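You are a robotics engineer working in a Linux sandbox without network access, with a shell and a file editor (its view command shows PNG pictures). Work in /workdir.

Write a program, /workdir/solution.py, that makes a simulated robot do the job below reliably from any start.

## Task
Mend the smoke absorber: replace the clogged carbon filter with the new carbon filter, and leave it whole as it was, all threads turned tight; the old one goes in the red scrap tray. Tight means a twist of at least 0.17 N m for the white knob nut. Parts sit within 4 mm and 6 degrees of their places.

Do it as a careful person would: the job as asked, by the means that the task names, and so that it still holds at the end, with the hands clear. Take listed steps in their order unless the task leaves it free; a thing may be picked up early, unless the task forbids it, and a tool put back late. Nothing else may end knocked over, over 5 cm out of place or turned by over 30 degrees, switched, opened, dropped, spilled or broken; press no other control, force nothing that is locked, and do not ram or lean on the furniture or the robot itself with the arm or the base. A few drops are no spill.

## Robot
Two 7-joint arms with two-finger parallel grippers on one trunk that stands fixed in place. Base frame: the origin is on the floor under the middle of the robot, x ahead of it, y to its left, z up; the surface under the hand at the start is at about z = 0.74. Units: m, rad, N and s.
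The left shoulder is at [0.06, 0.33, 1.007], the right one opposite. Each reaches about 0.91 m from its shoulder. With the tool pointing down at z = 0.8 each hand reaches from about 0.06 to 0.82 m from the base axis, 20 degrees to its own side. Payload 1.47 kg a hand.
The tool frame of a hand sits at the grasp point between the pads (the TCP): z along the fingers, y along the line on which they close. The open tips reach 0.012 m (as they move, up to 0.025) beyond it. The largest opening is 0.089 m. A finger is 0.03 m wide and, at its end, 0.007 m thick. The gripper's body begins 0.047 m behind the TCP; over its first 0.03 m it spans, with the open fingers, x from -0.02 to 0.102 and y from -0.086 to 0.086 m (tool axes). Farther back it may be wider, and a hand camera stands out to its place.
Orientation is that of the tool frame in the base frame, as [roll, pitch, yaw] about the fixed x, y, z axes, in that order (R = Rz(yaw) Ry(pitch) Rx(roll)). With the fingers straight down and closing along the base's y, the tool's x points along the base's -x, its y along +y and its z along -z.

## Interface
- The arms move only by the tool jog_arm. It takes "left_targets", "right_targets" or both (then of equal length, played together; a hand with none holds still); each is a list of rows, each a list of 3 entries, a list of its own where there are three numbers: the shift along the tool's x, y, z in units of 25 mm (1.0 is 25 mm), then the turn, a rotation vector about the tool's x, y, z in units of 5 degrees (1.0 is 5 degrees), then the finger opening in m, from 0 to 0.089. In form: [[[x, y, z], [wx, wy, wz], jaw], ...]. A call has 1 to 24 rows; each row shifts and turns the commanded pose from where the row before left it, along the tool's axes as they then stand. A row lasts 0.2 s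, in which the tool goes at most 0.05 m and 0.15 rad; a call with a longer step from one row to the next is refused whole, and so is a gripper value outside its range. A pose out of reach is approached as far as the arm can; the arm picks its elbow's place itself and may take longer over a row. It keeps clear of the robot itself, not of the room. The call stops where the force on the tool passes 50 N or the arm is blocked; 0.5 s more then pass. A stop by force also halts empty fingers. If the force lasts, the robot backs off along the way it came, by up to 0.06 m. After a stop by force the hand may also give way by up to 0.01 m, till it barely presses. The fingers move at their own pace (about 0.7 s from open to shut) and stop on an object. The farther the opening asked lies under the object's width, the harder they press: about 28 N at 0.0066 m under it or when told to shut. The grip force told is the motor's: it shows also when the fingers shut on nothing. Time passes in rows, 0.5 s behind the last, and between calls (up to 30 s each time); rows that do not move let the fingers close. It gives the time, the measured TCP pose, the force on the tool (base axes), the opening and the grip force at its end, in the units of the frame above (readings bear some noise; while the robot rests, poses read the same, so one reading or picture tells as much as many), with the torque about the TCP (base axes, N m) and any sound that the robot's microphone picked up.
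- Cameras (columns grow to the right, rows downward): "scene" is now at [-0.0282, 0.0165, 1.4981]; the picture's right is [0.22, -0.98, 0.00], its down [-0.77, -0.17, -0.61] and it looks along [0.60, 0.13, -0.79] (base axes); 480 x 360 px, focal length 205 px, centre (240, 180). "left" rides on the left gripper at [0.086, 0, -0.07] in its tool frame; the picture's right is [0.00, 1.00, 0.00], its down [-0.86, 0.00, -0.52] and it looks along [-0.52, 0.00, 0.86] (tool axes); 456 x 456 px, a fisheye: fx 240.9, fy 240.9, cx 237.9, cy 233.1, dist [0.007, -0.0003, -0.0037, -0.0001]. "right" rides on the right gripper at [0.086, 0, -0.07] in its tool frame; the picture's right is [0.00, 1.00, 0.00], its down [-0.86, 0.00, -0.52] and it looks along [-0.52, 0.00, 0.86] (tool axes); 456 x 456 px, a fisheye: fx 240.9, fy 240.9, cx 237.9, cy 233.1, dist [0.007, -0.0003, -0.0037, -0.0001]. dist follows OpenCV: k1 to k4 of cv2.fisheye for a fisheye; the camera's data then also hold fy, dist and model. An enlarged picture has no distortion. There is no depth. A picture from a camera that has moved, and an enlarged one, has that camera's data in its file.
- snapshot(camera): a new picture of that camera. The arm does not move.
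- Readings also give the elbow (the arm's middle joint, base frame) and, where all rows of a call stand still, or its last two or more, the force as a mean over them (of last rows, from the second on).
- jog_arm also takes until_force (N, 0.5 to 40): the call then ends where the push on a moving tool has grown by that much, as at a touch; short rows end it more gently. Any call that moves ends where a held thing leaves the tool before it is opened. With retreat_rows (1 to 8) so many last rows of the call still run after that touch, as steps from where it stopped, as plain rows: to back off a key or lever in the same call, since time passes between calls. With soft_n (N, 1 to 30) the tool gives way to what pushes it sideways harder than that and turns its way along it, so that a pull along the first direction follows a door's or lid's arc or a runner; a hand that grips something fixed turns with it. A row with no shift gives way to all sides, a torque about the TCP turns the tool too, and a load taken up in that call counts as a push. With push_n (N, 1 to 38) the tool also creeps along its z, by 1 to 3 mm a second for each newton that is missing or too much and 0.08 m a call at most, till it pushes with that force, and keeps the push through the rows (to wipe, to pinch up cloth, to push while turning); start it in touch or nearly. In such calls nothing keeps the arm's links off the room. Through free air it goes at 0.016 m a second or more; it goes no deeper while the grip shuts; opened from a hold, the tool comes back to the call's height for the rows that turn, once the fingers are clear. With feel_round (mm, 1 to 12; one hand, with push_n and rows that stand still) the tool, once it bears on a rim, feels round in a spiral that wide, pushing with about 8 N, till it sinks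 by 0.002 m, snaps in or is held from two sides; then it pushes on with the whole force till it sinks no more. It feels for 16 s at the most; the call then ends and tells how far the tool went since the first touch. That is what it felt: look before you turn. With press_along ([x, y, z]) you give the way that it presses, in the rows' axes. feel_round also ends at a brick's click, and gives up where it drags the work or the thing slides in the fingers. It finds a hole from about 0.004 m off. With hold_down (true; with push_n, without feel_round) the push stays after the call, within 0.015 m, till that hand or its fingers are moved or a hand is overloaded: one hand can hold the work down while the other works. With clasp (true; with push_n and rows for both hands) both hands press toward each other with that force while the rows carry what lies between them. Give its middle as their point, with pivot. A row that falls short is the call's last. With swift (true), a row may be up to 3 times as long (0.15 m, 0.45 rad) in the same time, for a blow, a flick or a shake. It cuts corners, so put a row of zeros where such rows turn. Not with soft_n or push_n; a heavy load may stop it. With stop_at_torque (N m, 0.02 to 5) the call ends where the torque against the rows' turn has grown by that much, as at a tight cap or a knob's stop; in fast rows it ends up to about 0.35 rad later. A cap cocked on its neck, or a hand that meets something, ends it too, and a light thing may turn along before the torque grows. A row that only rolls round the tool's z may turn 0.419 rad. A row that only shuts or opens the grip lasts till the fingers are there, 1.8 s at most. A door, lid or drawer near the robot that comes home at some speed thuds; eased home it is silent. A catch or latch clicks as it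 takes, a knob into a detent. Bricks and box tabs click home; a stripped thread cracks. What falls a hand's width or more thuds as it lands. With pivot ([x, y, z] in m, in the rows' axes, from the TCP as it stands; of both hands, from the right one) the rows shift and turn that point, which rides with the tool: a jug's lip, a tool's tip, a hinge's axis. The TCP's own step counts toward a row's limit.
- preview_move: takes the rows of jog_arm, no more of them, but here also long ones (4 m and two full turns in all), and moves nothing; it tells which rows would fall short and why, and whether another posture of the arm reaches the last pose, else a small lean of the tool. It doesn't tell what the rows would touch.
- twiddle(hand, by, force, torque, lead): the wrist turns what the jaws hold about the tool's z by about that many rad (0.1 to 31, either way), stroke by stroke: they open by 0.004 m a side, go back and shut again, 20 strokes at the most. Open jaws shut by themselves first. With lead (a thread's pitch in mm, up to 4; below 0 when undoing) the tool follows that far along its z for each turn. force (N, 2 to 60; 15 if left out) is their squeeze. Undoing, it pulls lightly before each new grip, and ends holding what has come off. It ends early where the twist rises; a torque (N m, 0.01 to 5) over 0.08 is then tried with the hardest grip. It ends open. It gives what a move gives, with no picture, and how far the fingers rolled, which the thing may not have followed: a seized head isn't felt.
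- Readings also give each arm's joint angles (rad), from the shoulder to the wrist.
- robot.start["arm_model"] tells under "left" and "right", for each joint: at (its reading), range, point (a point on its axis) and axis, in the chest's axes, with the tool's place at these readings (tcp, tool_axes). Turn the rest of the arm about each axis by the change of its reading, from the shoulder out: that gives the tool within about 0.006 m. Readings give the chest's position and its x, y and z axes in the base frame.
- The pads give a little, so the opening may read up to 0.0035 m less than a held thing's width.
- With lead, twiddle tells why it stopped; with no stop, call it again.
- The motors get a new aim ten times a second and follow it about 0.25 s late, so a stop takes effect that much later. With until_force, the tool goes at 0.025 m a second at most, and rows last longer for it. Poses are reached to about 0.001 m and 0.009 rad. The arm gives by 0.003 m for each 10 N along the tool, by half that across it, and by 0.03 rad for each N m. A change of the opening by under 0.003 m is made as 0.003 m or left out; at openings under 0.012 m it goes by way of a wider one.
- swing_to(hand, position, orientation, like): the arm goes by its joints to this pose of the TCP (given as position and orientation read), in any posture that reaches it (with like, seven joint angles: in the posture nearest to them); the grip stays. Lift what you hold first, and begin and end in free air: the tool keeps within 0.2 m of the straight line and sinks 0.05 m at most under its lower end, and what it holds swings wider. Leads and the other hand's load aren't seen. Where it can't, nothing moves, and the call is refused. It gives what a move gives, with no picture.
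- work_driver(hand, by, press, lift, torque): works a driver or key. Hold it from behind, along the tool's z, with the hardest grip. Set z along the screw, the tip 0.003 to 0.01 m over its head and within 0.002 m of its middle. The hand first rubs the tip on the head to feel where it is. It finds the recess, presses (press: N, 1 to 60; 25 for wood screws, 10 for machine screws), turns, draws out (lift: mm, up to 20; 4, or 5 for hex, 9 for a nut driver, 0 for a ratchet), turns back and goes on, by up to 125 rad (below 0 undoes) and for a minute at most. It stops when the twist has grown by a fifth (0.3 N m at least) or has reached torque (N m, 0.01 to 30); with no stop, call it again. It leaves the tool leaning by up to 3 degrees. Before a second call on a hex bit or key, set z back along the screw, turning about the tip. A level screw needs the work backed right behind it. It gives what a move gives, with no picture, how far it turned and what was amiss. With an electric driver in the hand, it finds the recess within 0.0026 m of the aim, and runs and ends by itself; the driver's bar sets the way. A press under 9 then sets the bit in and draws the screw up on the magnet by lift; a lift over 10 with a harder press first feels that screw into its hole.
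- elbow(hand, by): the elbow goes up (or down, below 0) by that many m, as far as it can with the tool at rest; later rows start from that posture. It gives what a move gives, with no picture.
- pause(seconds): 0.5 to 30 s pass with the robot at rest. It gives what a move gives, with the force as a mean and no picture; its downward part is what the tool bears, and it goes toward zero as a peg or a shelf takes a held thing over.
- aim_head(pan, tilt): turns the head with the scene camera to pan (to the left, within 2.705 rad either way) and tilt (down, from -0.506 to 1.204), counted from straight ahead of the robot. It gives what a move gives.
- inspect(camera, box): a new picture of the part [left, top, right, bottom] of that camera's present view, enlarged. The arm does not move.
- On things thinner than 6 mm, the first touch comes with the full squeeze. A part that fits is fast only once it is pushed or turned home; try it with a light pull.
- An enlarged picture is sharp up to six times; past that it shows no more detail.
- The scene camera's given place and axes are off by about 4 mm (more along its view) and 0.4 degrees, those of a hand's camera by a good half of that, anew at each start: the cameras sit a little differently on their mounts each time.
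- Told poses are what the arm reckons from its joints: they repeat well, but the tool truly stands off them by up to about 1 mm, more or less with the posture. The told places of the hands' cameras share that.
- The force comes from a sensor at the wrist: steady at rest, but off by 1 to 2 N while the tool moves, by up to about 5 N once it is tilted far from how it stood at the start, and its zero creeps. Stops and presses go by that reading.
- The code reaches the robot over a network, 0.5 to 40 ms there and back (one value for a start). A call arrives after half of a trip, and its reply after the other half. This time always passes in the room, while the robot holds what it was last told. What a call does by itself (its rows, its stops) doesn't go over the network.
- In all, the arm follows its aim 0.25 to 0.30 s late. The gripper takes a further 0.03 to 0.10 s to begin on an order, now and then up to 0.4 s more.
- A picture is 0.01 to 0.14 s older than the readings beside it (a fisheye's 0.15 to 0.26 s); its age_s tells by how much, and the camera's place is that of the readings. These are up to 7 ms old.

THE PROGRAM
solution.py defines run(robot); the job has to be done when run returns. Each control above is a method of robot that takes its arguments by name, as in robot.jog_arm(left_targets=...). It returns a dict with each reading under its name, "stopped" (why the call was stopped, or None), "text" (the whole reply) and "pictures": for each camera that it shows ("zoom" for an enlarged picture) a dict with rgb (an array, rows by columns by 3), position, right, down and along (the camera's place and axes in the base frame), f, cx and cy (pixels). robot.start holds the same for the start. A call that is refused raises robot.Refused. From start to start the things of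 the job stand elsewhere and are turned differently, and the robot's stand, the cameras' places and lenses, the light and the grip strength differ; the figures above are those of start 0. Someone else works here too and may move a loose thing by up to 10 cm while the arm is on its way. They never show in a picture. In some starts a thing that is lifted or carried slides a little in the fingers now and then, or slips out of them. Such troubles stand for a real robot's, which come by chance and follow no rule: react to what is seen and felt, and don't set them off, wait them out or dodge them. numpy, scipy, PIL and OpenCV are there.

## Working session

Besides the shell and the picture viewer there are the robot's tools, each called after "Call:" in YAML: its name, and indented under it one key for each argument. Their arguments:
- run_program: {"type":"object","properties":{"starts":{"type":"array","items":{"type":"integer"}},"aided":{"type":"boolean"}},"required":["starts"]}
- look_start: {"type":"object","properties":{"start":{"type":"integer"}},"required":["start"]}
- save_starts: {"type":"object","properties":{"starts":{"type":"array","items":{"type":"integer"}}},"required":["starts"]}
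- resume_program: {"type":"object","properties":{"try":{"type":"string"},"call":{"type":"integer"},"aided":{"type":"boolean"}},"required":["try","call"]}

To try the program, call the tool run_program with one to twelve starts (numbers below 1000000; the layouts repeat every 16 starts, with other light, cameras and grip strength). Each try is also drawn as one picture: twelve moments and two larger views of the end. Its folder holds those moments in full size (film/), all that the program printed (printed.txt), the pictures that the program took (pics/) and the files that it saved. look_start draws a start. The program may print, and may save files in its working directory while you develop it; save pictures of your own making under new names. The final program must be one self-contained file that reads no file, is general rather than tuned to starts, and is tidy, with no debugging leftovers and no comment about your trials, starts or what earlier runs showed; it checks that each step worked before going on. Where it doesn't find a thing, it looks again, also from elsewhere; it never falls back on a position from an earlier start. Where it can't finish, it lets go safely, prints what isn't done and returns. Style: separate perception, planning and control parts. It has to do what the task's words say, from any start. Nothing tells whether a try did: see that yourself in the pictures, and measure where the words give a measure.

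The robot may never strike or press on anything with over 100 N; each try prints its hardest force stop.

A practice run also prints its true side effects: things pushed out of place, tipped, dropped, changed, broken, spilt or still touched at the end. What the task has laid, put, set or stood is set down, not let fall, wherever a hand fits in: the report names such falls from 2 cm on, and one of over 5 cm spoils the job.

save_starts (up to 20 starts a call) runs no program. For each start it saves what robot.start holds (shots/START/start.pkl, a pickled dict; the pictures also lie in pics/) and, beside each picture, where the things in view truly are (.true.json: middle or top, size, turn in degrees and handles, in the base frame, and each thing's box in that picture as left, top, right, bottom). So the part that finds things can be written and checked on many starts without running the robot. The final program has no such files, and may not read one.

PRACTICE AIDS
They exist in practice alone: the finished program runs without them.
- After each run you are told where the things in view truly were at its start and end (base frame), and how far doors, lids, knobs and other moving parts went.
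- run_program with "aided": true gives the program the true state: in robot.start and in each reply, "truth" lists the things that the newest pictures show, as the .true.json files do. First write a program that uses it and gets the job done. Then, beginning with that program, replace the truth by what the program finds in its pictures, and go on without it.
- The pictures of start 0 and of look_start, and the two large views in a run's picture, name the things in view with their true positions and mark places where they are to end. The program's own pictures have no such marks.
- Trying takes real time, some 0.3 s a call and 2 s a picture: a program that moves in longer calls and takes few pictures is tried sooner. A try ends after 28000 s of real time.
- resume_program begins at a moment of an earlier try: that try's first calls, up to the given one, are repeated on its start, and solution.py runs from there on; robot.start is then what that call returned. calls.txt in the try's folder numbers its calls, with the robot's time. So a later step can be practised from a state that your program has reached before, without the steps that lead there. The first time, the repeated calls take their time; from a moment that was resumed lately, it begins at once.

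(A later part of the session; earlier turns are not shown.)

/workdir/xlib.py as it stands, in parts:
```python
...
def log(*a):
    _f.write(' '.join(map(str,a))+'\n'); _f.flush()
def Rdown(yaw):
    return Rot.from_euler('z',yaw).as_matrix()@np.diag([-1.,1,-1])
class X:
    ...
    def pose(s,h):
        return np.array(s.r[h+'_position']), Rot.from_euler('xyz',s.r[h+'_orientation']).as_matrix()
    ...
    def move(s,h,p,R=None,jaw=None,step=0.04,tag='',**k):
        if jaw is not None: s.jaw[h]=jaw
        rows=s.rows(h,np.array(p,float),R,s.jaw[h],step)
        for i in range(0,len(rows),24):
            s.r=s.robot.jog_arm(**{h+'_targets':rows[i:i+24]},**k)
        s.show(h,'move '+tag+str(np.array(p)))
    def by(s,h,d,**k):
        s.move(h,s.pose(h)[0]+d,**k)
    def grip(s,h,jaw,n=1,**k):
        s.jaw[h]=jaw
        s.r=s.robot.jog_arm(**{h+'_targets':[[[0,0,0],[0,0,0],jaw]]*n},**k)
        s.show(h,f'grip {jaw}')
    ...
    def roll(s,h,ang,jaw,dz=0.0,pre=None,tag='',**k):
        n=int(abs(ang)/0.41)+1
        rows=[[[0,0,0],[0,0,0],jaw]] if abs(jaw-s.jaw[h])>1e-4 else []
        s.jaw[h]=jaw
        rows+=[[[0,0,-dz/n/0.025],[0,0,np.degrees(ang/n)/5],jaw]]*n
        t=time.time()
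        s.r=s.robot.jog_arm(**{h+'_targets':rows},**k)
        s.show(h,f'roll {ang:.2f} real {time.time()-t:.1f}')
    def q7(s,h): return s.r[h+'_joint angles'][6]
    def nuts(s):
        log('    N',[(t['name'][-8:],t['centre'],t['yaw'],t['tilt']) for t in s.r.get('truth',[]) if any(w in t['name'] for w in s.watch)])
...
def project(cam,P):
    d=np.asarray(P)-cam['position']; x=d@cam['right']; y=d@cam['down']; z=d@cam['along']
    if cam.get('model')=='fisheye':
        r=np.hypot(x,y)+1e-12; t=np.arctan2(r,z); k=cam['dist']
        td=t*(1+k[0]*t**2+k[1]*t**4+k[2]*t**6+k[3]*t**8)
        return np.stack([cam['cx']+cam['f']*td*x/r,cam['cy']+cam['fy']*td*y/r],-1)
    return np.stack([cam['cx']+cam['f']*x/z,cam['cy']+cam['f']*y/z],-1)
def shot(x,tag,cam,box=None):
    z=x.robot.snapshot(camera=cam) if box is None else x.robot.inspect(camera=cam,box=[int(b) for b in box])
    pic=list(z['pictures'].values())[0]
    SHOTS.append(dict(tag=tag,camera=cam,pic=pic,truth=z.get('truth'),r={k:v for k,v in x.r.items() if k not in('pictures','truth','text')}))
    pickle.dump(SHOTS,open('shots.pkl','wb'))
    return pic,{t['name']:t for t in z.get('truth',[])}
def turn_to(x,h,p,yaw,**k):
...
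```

Call:
run_program:
  starts: [16,17,19,24]
  aided: true

```text
start 16: the program ran to its end; ended at 38 s after 26 calls; force stops 0; side effects: none; picture: runs/007_start16/film.png
truly, at the start (base frame, m): smoke absorber middle [0.645, 0.164, 0.783], turned 59.0 degrees; new carbon filter middle [0.441, -0.012, 0.754], turned 164.0 degrees; absorber grille middle [0.645, 0.164, 0.822], turned 59.0 degrees; white knob nut middle [0.606, 0.101, 0.822], turned 59.0 degrees; white knob nut middle [0.684, 0.228, 0.822], turned 59.0 degrees; clogged carbon filter middle [0.645, 0.164, 0.792], turned 59.0 degrees; red scrap tray top [0.427, 0.171, 0.744], turned -5.0 degrees; scrap tray middle [0.427, 0.171, 0.754], turned -5.0 degrees; leaflet middle [0.515, 0.44, 0.873], turned -6.0 degrees
truly, at the end (base frame, m): smoke absorber middle [0.645, 0.164, 0.783], turned 59.0 degrees; new carbon filter middle [0.441, -0.012, 0.754], turned 164.0 degrees; absorber grille middle [0.645, 0.164, 0.822], turned 59.0 degrees; white knob nut middle [0.606, 0.101, 0.822], turned 59.0 degrees; white knob nut middle [0.684, 0.228, 0.822], turned 59.0 degrees; clogged carbon filter middle [0.645, 0.164, 0.792], turned 59.0 degrees; red scrap tray top [0.427, 0.171, 0.744], turned -5.0 degrees; scrap tray middle [0.427, 0.171, 0.754], turned -5.0 degrees; leaflet middle [0.515, 0.44, 0.873], turned -6.0 degrees

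start 17: the program ran to its end; ended at 39 s after 26 calls; force stops 0; side effects: none; picture: runs/007_start17/film.png
truly, at the start (base frame, m): smoke absorber middle [0.684, -0.016, 0.783], turned 35.0 degrees; new carbon filter middle [0.446, -0.104, 0.754], turned 12.0 degrees; absorber grille middle [0.684, -0.016, 0.822], turned 35.0 degrees; white knob nut middle [0.623, -0.059, 0.822], turned 35.0 degrees; white knob nut middle [0.746, 0.027, 0.822], turned 35.0 degrees; clogged carbon filter middle [0.684, -0.016, 0.792], turned 35.0 degrees; red scrap tray top [0.4, 0.085, 0.744], turned 0.0 degrees; leaflet middle [0.646, 0.345, 0.873], turned 3.0 degrees; scrap tray middle [0.4, 0.085, 0.754], turned 0.0 degrees
truly, at the end (base frame, m): smoke absorber middle [0.684, -0.016, 0.783], turned 35.0 degrees; new carbon filter middle [0.446, -0.104, 0.754], turned 12.0 degrees; absorber grille middle [0.684, -0.016, 0.822], turned 35.0 degrees; white knob nut middle [0.623, -0.059, 0.822], turned 35.0 degrees; clogged carbon filter middle [0.684, -0.016, 0.792], turned 35.0 degrees; red scrap tray top [0.4, 0.085, 0.744], turned 0.0 degrees; scrap tray middle [0.4, 0.085, 0.754], turned 0.0 degrees; leaflet middle [0.646, 0.345, 0.873], turned 3.0 degrees

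start 19: the program ran to its end; ended at 34 s after 27 calls; force stops 0; side effects: none; picture: runs/007_start19/film.png
truly, at the start (base frame, m): smoke absorber middle [0.671, 0.12, 0.783], turned 0.0 degrees; new carbon filter middle [0.454, -0.064, 0.754], turned 132.0 degrees; absorber grille middle [0.671, 0.12, 0.822], turned 0.0 degrees; white knob nut middle [0.596, 0.12, 0.822], turned 0.0 degrees; white knob nut middle [0.746, 0.12, 0.822], turned 0.0 degrees; clogged carbon filter middle [0.671, 0.12, 0.792], turned 0.0 degrees; red scrap tray top [0.679, -0.088, 0.744], turned 109.0 degrees; leaflet middle [0.683, 0.325, 0.873], turned 5.0 degrees; scrap tray middle [0.679, -0.088, 0.754], turned 109.0 degrees
truly, at the end (base frame, m): smoke absorber middle [0.671, 0.12, 0.783], turned 0.0 degrees; new carbon filter middle [0.454, -0.064, 0.754], turned 132.0 degrees; absorber grille middle [0.671, 0.12, 0.822], turned 0.0 degrees; white knob nut middle [0.596, 0.12, 0.822], turned 0.0 degrees; white knob nut middle [0.746, 0.12, 0.822], turned 0.0 degrees; clogged carbon filter middle [0.671, 0.12, 0.792], turned 0.0 degrees; red scrap tray top [0.679, -0.088, 0.744], turned 109.0 degrees; scrap tray middle [0.679, -0.088, 0.754], turned 109.0 degrees; leaflet middle [0.683, 0.325, 0.873], turned 5.0 degrees

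start 24: the program ran to its end; ended at 41 s after 27 calls; force stops 0; side effects: none; picture: runs/007_start24/film.png
truly, at the start (base frame, m): smoke absorber middle [0.702, -0.13, 0.783], turned -68.0 degrees; new carbon filter middle [0.58, 0.228, 0.754], turned -83.0 degrees; absorber grille middle [0.702, -0.13, 0.822], turned -68.0 degrees; white knob nut middle [0.675, -0.06, 0.822], turned -68.0 degrees; white knob nut middle [0.73, -0.2, 0.822], turned -68.0 degrees; clogged carbon filter middle [0.702, -0.13, 0.792], turned -68.0 degrees; red scrap tray top [0.781, 0.124, 0.744], turned -150.0 degrees; servo motor middle [0.623, -0.385, 0.75], turned -78.0 degrees; scrap tray middle [0.781, 0.124, 0.754], turned -150.0 degrees
truly, at the end (base frame, m): smoke absorber middle [0.702, -0.13, 0.783], turned -68.0 degrees; new carbon filter middle [0.58, 0.228, 0.754], turned -83.0 degrees; absorber grille middle [0.702, -0.13, 0.822], turned -68.0 degrees; white knob nut middle [0.675, -0.06, 0.822], turned -68.0 degrees; white knob nut middle [0.73, -0.2, 0.822], turned -68.0 degrees; clogged carbon filter middle [0.702, -0.13, 0.792], turned -68.0 degrees; red scrap tray top [0.781, 0.124, 0.744], turned -150.0 degrees; scrap tray middle [0.781, 0.124, 0.754], turned -150.0 degrees
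truly, parts that move: brown kit box inner wall turns from 90 (shut) to 0 (open) degrees: 0 at the start, 0 to 0 on the way, 0 at the end; brown kit box wall top turns from 90 (shut) to 0 (open) degrees: -0 at the start, -0 to -0 on the way, -0 at the end; brown kit box front wall turns from 90 (shut) to 0 (open) degrees: -0 at the start, -0 to -0 on the way, -0 at the end
```

```bash
cd /workdir; ls runs; grep -H wall runs/*/log.txt; grep -h '^\[0\.\|^\[-0\.' runs/00[7-9]*/log.txt runs/01*/log.txt
```

```text
002_start8
003_start12
004_start12
005_start12
006_start12
007_start16
007_start17
007_start19
007_start24
runs/007_start16/log.txt:wall 1798147084.7429063
runs/007_start16/log.txt:wall 1798147136.9444916 52.20158576965332
runs/007_start17/log.txt:wall 1798147084.372993
runs/007_start17/log.txt:wall 1798147136.114007 51.74101448059082
runs/007_start19/log.txt:wall 1798147083.0795195
runs/007_start19/log.txt:wall 1798147130.4502301 47.37071108818054
runs/007_start24/log.txt:wall 1798147083.9277322
runs/007_start24/log.txt:wall 1798147136.7210789 52.793346643447876
[-0.013, 0.4801, 1.253] [0.956, -0.742, -0.546, 2.121, -0.365, 1.672, -2.409]
[-0.0799, -0.3601, 1.2682] [0.138, -0.674, -0.195, 2.138, -0.12, 1.667, -2.665]
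[0.2212, 0.1428, 1.173] [1.068, 0.923, -1.318, 1.37, 0.885, 1.496, 1.171]
[0.009, 0.3628, 1.298] [0.384, -0.374, -0.216, 1.986, -0.079, 1.515, -2.749]
[-0.055, -0.4818, 1.2349] [0.785, -0.845, -0.527, 2.117, -0.389, 1.775, -2.311]
[0.239, -0.144, 1.1549] [0.983, 0.958, -1.072, 1.026, 0.798, 1.532, 1.497]
[-0.0171, 0.37, 1.2921] [0.401, -0.469, -0.133, 2.073, -0.061, 1.529, -2.674]
[-0.0722, -0.4311, 1.2541] [0.529, -0.75, -0.412, 2.128, -0.278, 1.714, -2.471]
[0.2501, 0.193, 1.1911] [0.78, 0.77, -0.759, 1.164, 0.51, 1.388, 1.44]
[-0.0752, 0.41, 1.2599] [0.419, -0.721, -0.354, 2.133, -0.234, 1.698, -2.524]
[-0.031, -0.5221, 1.2159] [0.99, -0.935, -0.592, 2.101, -0.482, 1.852, -2.173]
[0.2702, -0.168, 1.142] [0.845, 1.03, -1.213, 1.005, 0.932, 1.592, 1.295]grep: runs/01*/log.txt: No such file or directory
```

```bash
cd /workdir; cat > showshots.py <<'E'
import sys,pickle,numpy as np
from PIL import Image, ImageDraw
out,cols,sc,tag=sys.argv[1],int(sys.argv[2]),float(sys.argv[3]),sys.argv[4].split(',')
ims=[]
for f in sys.argv[5:]:
    for i,s in enumerate(pickle.load(open(f+'/shots.pkl','rb'))):
        if s['tag'] in tag or tag==['all']:
            im=Image.fromarray(s['pic']['rgb']); im=im.resize((int(im.width*sc),int(im.height*sc)),Image.LANCZOS)
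            ImageDraw.Draw(im).text((3,3),f"{f.split('/')[-1]} {i} {s['tag']}",fill=(255,255,0)); ims.append(im)
w=max(i.width for i in ims);h=max(i.height for i in ims)
M=Image.new('RGB',(cols*w,(len(ims)+cols-1)//cols*h))
for i,im in enumerate(ims): M.paste(im,((i%cols)*w,(i//cols)*h))
M.save(out)
E
python3 showshots.py v.png 2 1.5 scenezoom runs/007*; python3 showshots.py v2.png 5 0.8 absorberzoom,filterzoom runs/007*
```

```text
(no output)
```

View /workdir/v.png

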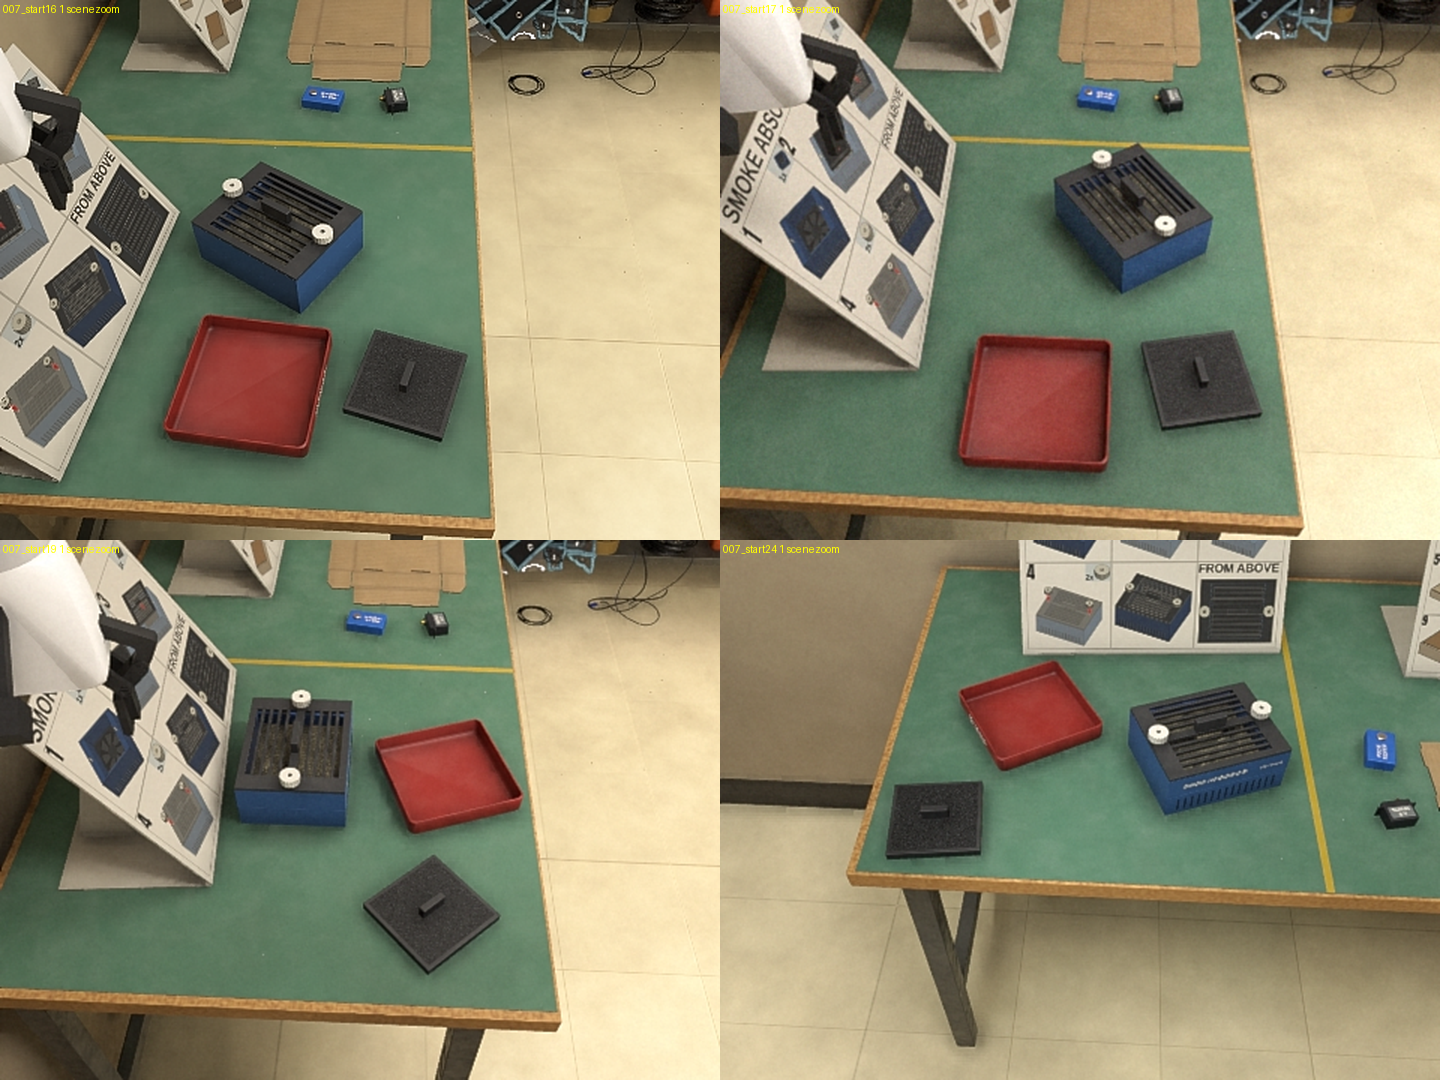

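View /workdir/v2.png

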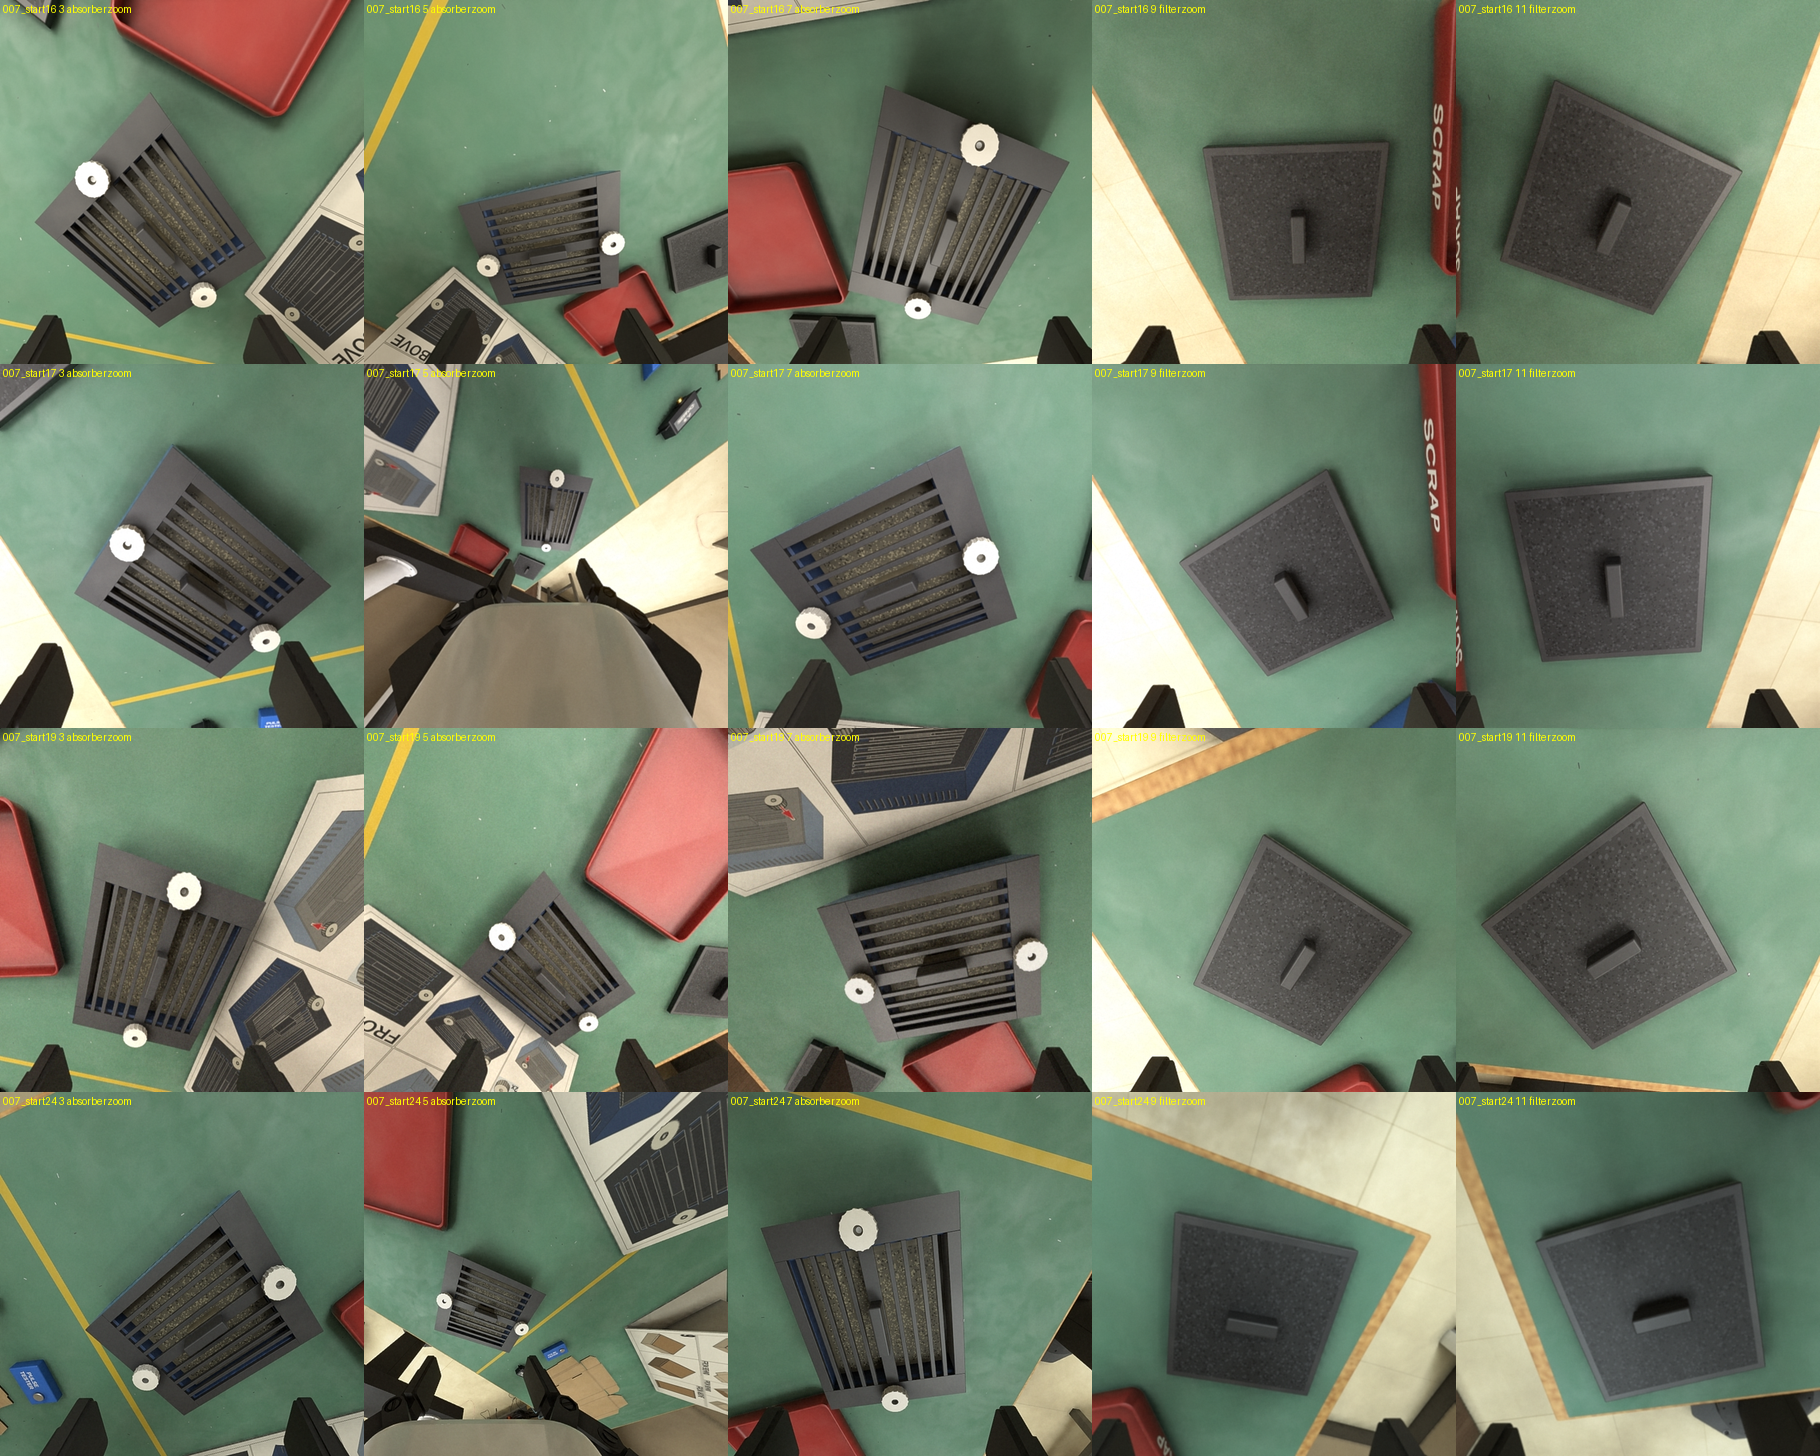

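```bash
cd /workdir; cat >> xlib.py <<'E'
FISH=dict(f=240.9,cx=237.9,cy=233.1,k=[0.007,-0.0003,-0.0037,-0.0001])
def window(x,h,pts):
    """box whose enlarged picture holds the points"""
    c0=x.robot.start['pictures'].get(h) if x.robot.start.get('pictures') else None
    f,cx,cy=(c0['f'],c0['cx'],c0['cy']) if c0 else (FISH['f'],FISH['cx'],FISH['cy'])
    p,R=x.pose(h); c=p+R@[0.086,0,-0.07]
    A=R@np.array([[0,1,0],[-0.857,0,-0.515],[-0.515,0,0.857]]).T
    d=(np.array(pts)-c)@A; t=d[:,:2]/d[:,2:]
    lo,hi=t.min(0),t.max(0)
    cs=np.array([[lo[0],lo[1]],[hi[0],lo[1]],[hi[0],hi[1]],[lo[0],hi[1]]]); r=np.linalg.norm(cs,axis=1,keepdims=True)
    uv=np.array([cx,cy])+f*np.arctan(r)*cs/r
    return np.clip([max(uv[0,0],uv[3,0]),max(uv[0,1],uv[1,1]),min(uv[1,0],uv[2,0]),min(uv[2,1],uv[3,1])],0,455)
def look(x,h,tag,c,rad):
    return shot(x,tag,h,window(x,h,[np.array(c)+[rad*np.cos(a),rad*np.sin(a),0] for a in np.arange(8)*np.pi/4]))
def unscrew(x,h,n):
    s=1 if h=='left' else -1
    x.move(h,[n[0],n[1],0.87],jaw=0.036)
    x.roll(h,(x.q7(h)+2.75) if s>0 else (2.75-x.q7(h)),0.036)
    R=x.pose(h)[1]; yaw=np.arctan2(-R[1,0],-R[0,0])
    x.move(h,[n[0],n[1],0.8415],Rdown(yaw))
    for i in range(12):
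        x.move(h,[n[0],n[1],0.8415+min(i*0.00087,0.006)],Rdown(yaw))
        x.grip(h,0.0 if i==0 else 0.02)
        x.roll(h,-5.5,x.jaw[h],dz=0.00087)
        if i>=6:
            z=x.pose(h)[0][2]
            x.by(h,[0,0,0.0025])
            if x.pose(h)[0][2]-z>0.0012 and x.r[h+'_force'][2]>-2: break
        x.roll(h,5.5,0.034)
    x.grip(h,0.0)
    x.by(h,[0,0,0.025]); x.nuts()
E
cat xlib.py > solution.py; cat >> solution.py <<'E'
def run(robot):
    x=X(robot); t0=time.time(); h='left'
    x.move('right',[0.33,-0.42,1.13],Rdown(-0.5))
    x.move(h,[0.45,0.1,1.1]); turn_to(x,h,np.array([0.62,0.14,0.95]),0.3)
    pic,T=look(x,h,'absorber',[0.645,0.164,0.81],0.12)
    A=np.array([0.645,0.164,0.81]); ay=np.radians(59)
    for n,spot in(([0.606,0.101],[0.42,-0.14]),([0.684,0.228],[0.48,-0.14])):
        unscrew(x,h,n)
        look(x,h,'nuthand',x.pose(h)[0]-[0,0,0.03],0.03)
        x.by(h,[0,0,0.01])
        turn_to(x,h,np.array([*spot,0.88]),1.0)
        x.move(h,[*spot,0.775]); x.move(h,[*spot,0.755],step=0.003,until_force=3); x.grip(h,0.04); x.by(h,[0,0,0.05]); x.nuts()
        look(x,h,'nuttable',[*spot,0.75],0.04)
        x.by(h,[0,0,0.08])
        log('wall',time.time()-t0)
    turn_to(x,h,A+[0,0,0.11],ay)
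    look(x,h,'grilleon',A,0.12)
    look(x,h,'stud',[0.606,0.101,0.815],0.02)
    x.move(h,A+[0,0,0.032],Rdown(ay),jaw=0.03); x.grip(h,0.0)
    shot(x,'grilleheld',h)
    x.by(h,[0,0,0.03],step=0.01); x.grip(h,0.0,3)
    shot(x,'grilleheld',h)
    look(x,h,'grilleheld',A+[0,0,0.03],0.11)
    look(x,h,'hole',[0.606,0.101,0.845],0.02)
    x.by(h,[0,0,0.01])
    turn_to(x,h,np.array([0.63,-0.06,0.88]),0.0)
    shot(x,'grilleheld',h)
    x.move(h,[0.63,-0.06,0.785]); x.move(h,[0.63,-0.06,0.76],step=0.003,until_force=3); x.grip(h,0.04); x.by(h,[0,0,0.1])
    look(x,h,'grilletable',[0.63,-0.06,0.745],0.12)
    look(x,h,'hole',[0.555,-0.06,0.745],0.02)
    x.by(h,[0,0,0.04])
    turn_to(x,h,A+[0,0,0.11],ay)
    look(x,h,'open',A,0.12)
    look(x,h,'stud',[0.606,0.101,0.815],0.03)
    x.move(h,A+[0,0,0.02],Rdown(ay),jaw=0.03); x.move(h,A+[0,0,-0.01],step=0.003,until_force=3); x.by(h,[0,0,0.002]); x.grip(h,0.0)
    shot(x,'filterheld',h)
    x.by(h,[0,0,0.04],step=0.01); x.grip(h,0.0,3)
    shot(x,'filterheld',h)
    x.by(h,[0,0,0.02])
    look(x,h,'filterheld',x.pose(h)[0]-[0,0,0.03],0.085)
    turn_to(x,h,np.array([0.427,0.171,0.88]),np.radians(85))
    shot(x,'filterheld',h)
    x.move(h,[0.427,0.171,0.795]); x.move(h,[0.427,0.171,0.76],step=0.003,until_force=3); x.grip(h,0.04); x.by(h,[0,0,0.11])
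    look(x,h,'tray',[0.427,0.171,0.75],0.12)
    x.by(h,[0,0,0.04])
    turn_to(x,h,A+[0,0,0.11],ay)
    look(x,h,'empty',A,0.12)
    turn_to(x,h,A+[0,0,0.11],ay+1.57)
    look(x,h,'empty',A,0.12)
    x.move(h,[0.45,0.1,1.05]); turn_to(x,h,np.array([0.33,0.38,1.13]),0.5)
    x.r=robot.aim_head(pan=0.05,tilt=0.9)
    pic,T=shot(x,'scene','scene')
    uv=project(pic,[[0.28,0.42,0.74],[0.28,-0.36,0.74],[0.95,0.42,0.9],[0.95,-0.36,0.74]])
    pic,T=shot(x,'scenezoom','scene',[*uv.min(0),*uv.max(0)])
    log('wall',time.time()-t0)
E
```

```text
(no output)
```

Call:
run_program:
  starts: [16]
  aided: true

```text
start 16: the program ran to its end; ended at 231 s after 143 calls; force stops 0; side effects: sa nut0 on the floor; sa nut1 on the floor; picture: runs/008_start16/film.png
truly, at the start (base frame, m): smoke absorber middle [0.645, 0.164, 0.783], turned 59.0 degrees; new carbon filter middle [0.441, -0.012, 0.754], turned 164.0 degrees; absorber grille middle [0.645, 0.164, 0.822], turned 59.0 degrees; white knob nut middle [0.606, 0.101, 0.822], turned 59.0 degrees; white knob nut middle [0.684, 0.228, 0.822], turned 59.0 degrees; clogged carbon filter middle [0.645, 0.164, 0.792], turned 59.0 degrees; red scrap tray top [0.427, 0.171, 0.744], turned -5.0 degrees; scrap tray middle [0.427, 0.171, 0.754], turned -5.0 degrees; leaflet middle [0.515, 0.44, 0.873], turned -6.0 degrees
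truly, at the end (base frame, m): smoke absorber middle [0.644, 0.164, 0.783], turned 58.0 degrees; new carbon filter middle [0.441, -0.012, 0.754], turned 164.0 degrees; absorber grille middle [0.629, -0.06, 0.752], turned -14.0 degrees; clogged carbon filter middle [0.427, 0.171, 0.758], turned 85.0 degrees; red scrap tray top [0.427, 0.171, 0.744], turned -5.0 degrees; leaflet middle [0.515, 0.44, 0.873], turned -6.0 degrees; scrap tray middle [0.427, 0.171, 0.754], turned -5.0 degrees
truly, parts that move: brown kit box inner wall turns from 90 (shut) to 0 (open) degrees: 0 at the start, 0 to 0 on the way, 0 at the end; brown kit box wall top turns from 90 (shut) to 0 (open) degrees: -0 at the start, -0 to -0 on the way, -0 at the end
```

```bash
cd /workdir; grep -e wall -e ' N ' -e stopped -e 'grip 0.0\]' runs/008_start16/log.txt | cut -c1-220; python3 showshots.py v.png 5 0.8 all runs/008*
```

```text
[grip 0.0] t=13.0 p=[0.6051, 0.1005, 0.8418] o=[-3.14, 0.0, -2.852] F=[-2.5, -1.8, 1.3] T=[-0.13, -0.05, -0.01] gap=0.0244 gf=27.4 q7=-2.775  []
[grip 0.0] t=70.5 p=[0.6066, 0.1014, 0.8512] o=[3.142, 0.005, 2.646] F=[-0.1, 0.5, 1.5] T=[0.01, -0.04, 0.0] gap=0.0244 gf=27.1 q7=2.416  []
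    N [('absorber', [0.644, 0.164, 0.783], 58.0, 0), ('knob nut', [0.604, 0.102, 0.857], 103.0, 0), ('knob nut', [0.683, 0.228, 0.822], 58.0, 0)]
    N [('absorber', [0.644, 0.164, 0.783], 58.0, 0), ('knob nut', [0.419, -0.138, 0.007], -145.0, 0), ('knob nut', [0.683, 0.228, 0.822], 58.0, 0)]
wall 124.93664836883545
[grip 0.0] t=95.8 p=[0.684, 0.2278, 0.8411] o=[-3.135, -0.004, -2.552] F=[1.1, 0.4, 0.0] T=[-0.09, -0.06, 0.01] gap=0.0248 gf=27.8 q7=-2.742  []
[grip 0.0] t=153.3 p=[0.6841, 0.2279, 0.8505] o=[3.14, 0.005, 2.946] F=[-0.2, 0.2, -0.2] T=[-0.03, -0.04, 0.0] gap=0.0248 gf=27.0 q7=2.55  []
    N [('absorber', [0.644, 0.164, 0.783], 58.0, 0), ('knob nut', [0.419, -0.138, 0.007], -145.0, 0), ('knob nut', [0.682, 0.229, 0.856], 104.0, 0)]
    N [('absorber', [0.644, 0.164, 0.783], 58.0, 0), ('knob nut', [0.419, -0.138, 0.007], -145.0, 0), ('knob nut', [0.476, -0.155, 0.013], 162.0, 90)]
wall 257.16111302375793
[grip 0.0] t=175.4 p=[0.6452, 0.1651, 0.8421] o=[3.138, 0.005, -2.108] F=[0.1, 0.0, -0.1] T=[-0.01, -0.01, 0.0] gap=0.01 gf=28.0 q7=-2.244  []
[grip 0.0] t=177.8 p=[0.6454, 0.1646, 0.873] o=[3.138, 0.005, -2.108] F=[-0.1, 0.2, -1.0] T=[-0.02, -0.01, -0.01] gap=0.01 gf=28.0 q7=-2.22  []
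[move [ 0.63 -0.06  0.76]] t=191.0 p=[0.6304, -0.0603, 0.7723] o=[3.141, 0.005, 2.893] F=[-0.6, 0.5, 0.6] T=[-0.09, -0.11, 0.01] gap=0.01 gf=27.7 q7=3.06 stopped in row 7 (left hand): the force on the tool changed by as 
[move [0.645 0.164 0.8  ]] t=206.0 p=[0.645, 0.1639, 0.815] o=[3.14, 0.003, -2.11] F=[-0.1, 0.6, 0.2] T=[-0.04, -0.04, 0.01] gap=0.03 gf=0.1 q7=-2.478 stopped in row 7 (left hand): the force on the tool changed by as muc
[grip 0.0] t=207.8 p=[0.6444, 0.164, 0.8168] o=[3.14, 0.003, -2.11] F=[-0.2, 0.3, -0.2] T=[-0.07, -0.04, 0.0] gap=0.01 gf=28.2 q7=-2.48  []
[grip 0.0] t=210.5 p=[0.6447, 0.1636, 0.8565] o=[3.14, 0.004, -2.11] F=[-0.1, 0.2, -0.8] T=[-0.03, -0.02, 0.0] gap=0.01 gf=27.9 q7=-2.471  []
[move [0.427 0.171 0.76 ]] t=216.0 p=[0.4273, 0.1712, 0.7829] o=[-3.138, 0.002, -1.66] F=[-0.2, 0.2, 0.2] T=[0.05, 0.0, -0.01] gap=0.01 gf=27.7 q7=-2.171 stopped in row 6 (left hand): the force on the tool changed by as 
wall 359.1118366718292
```

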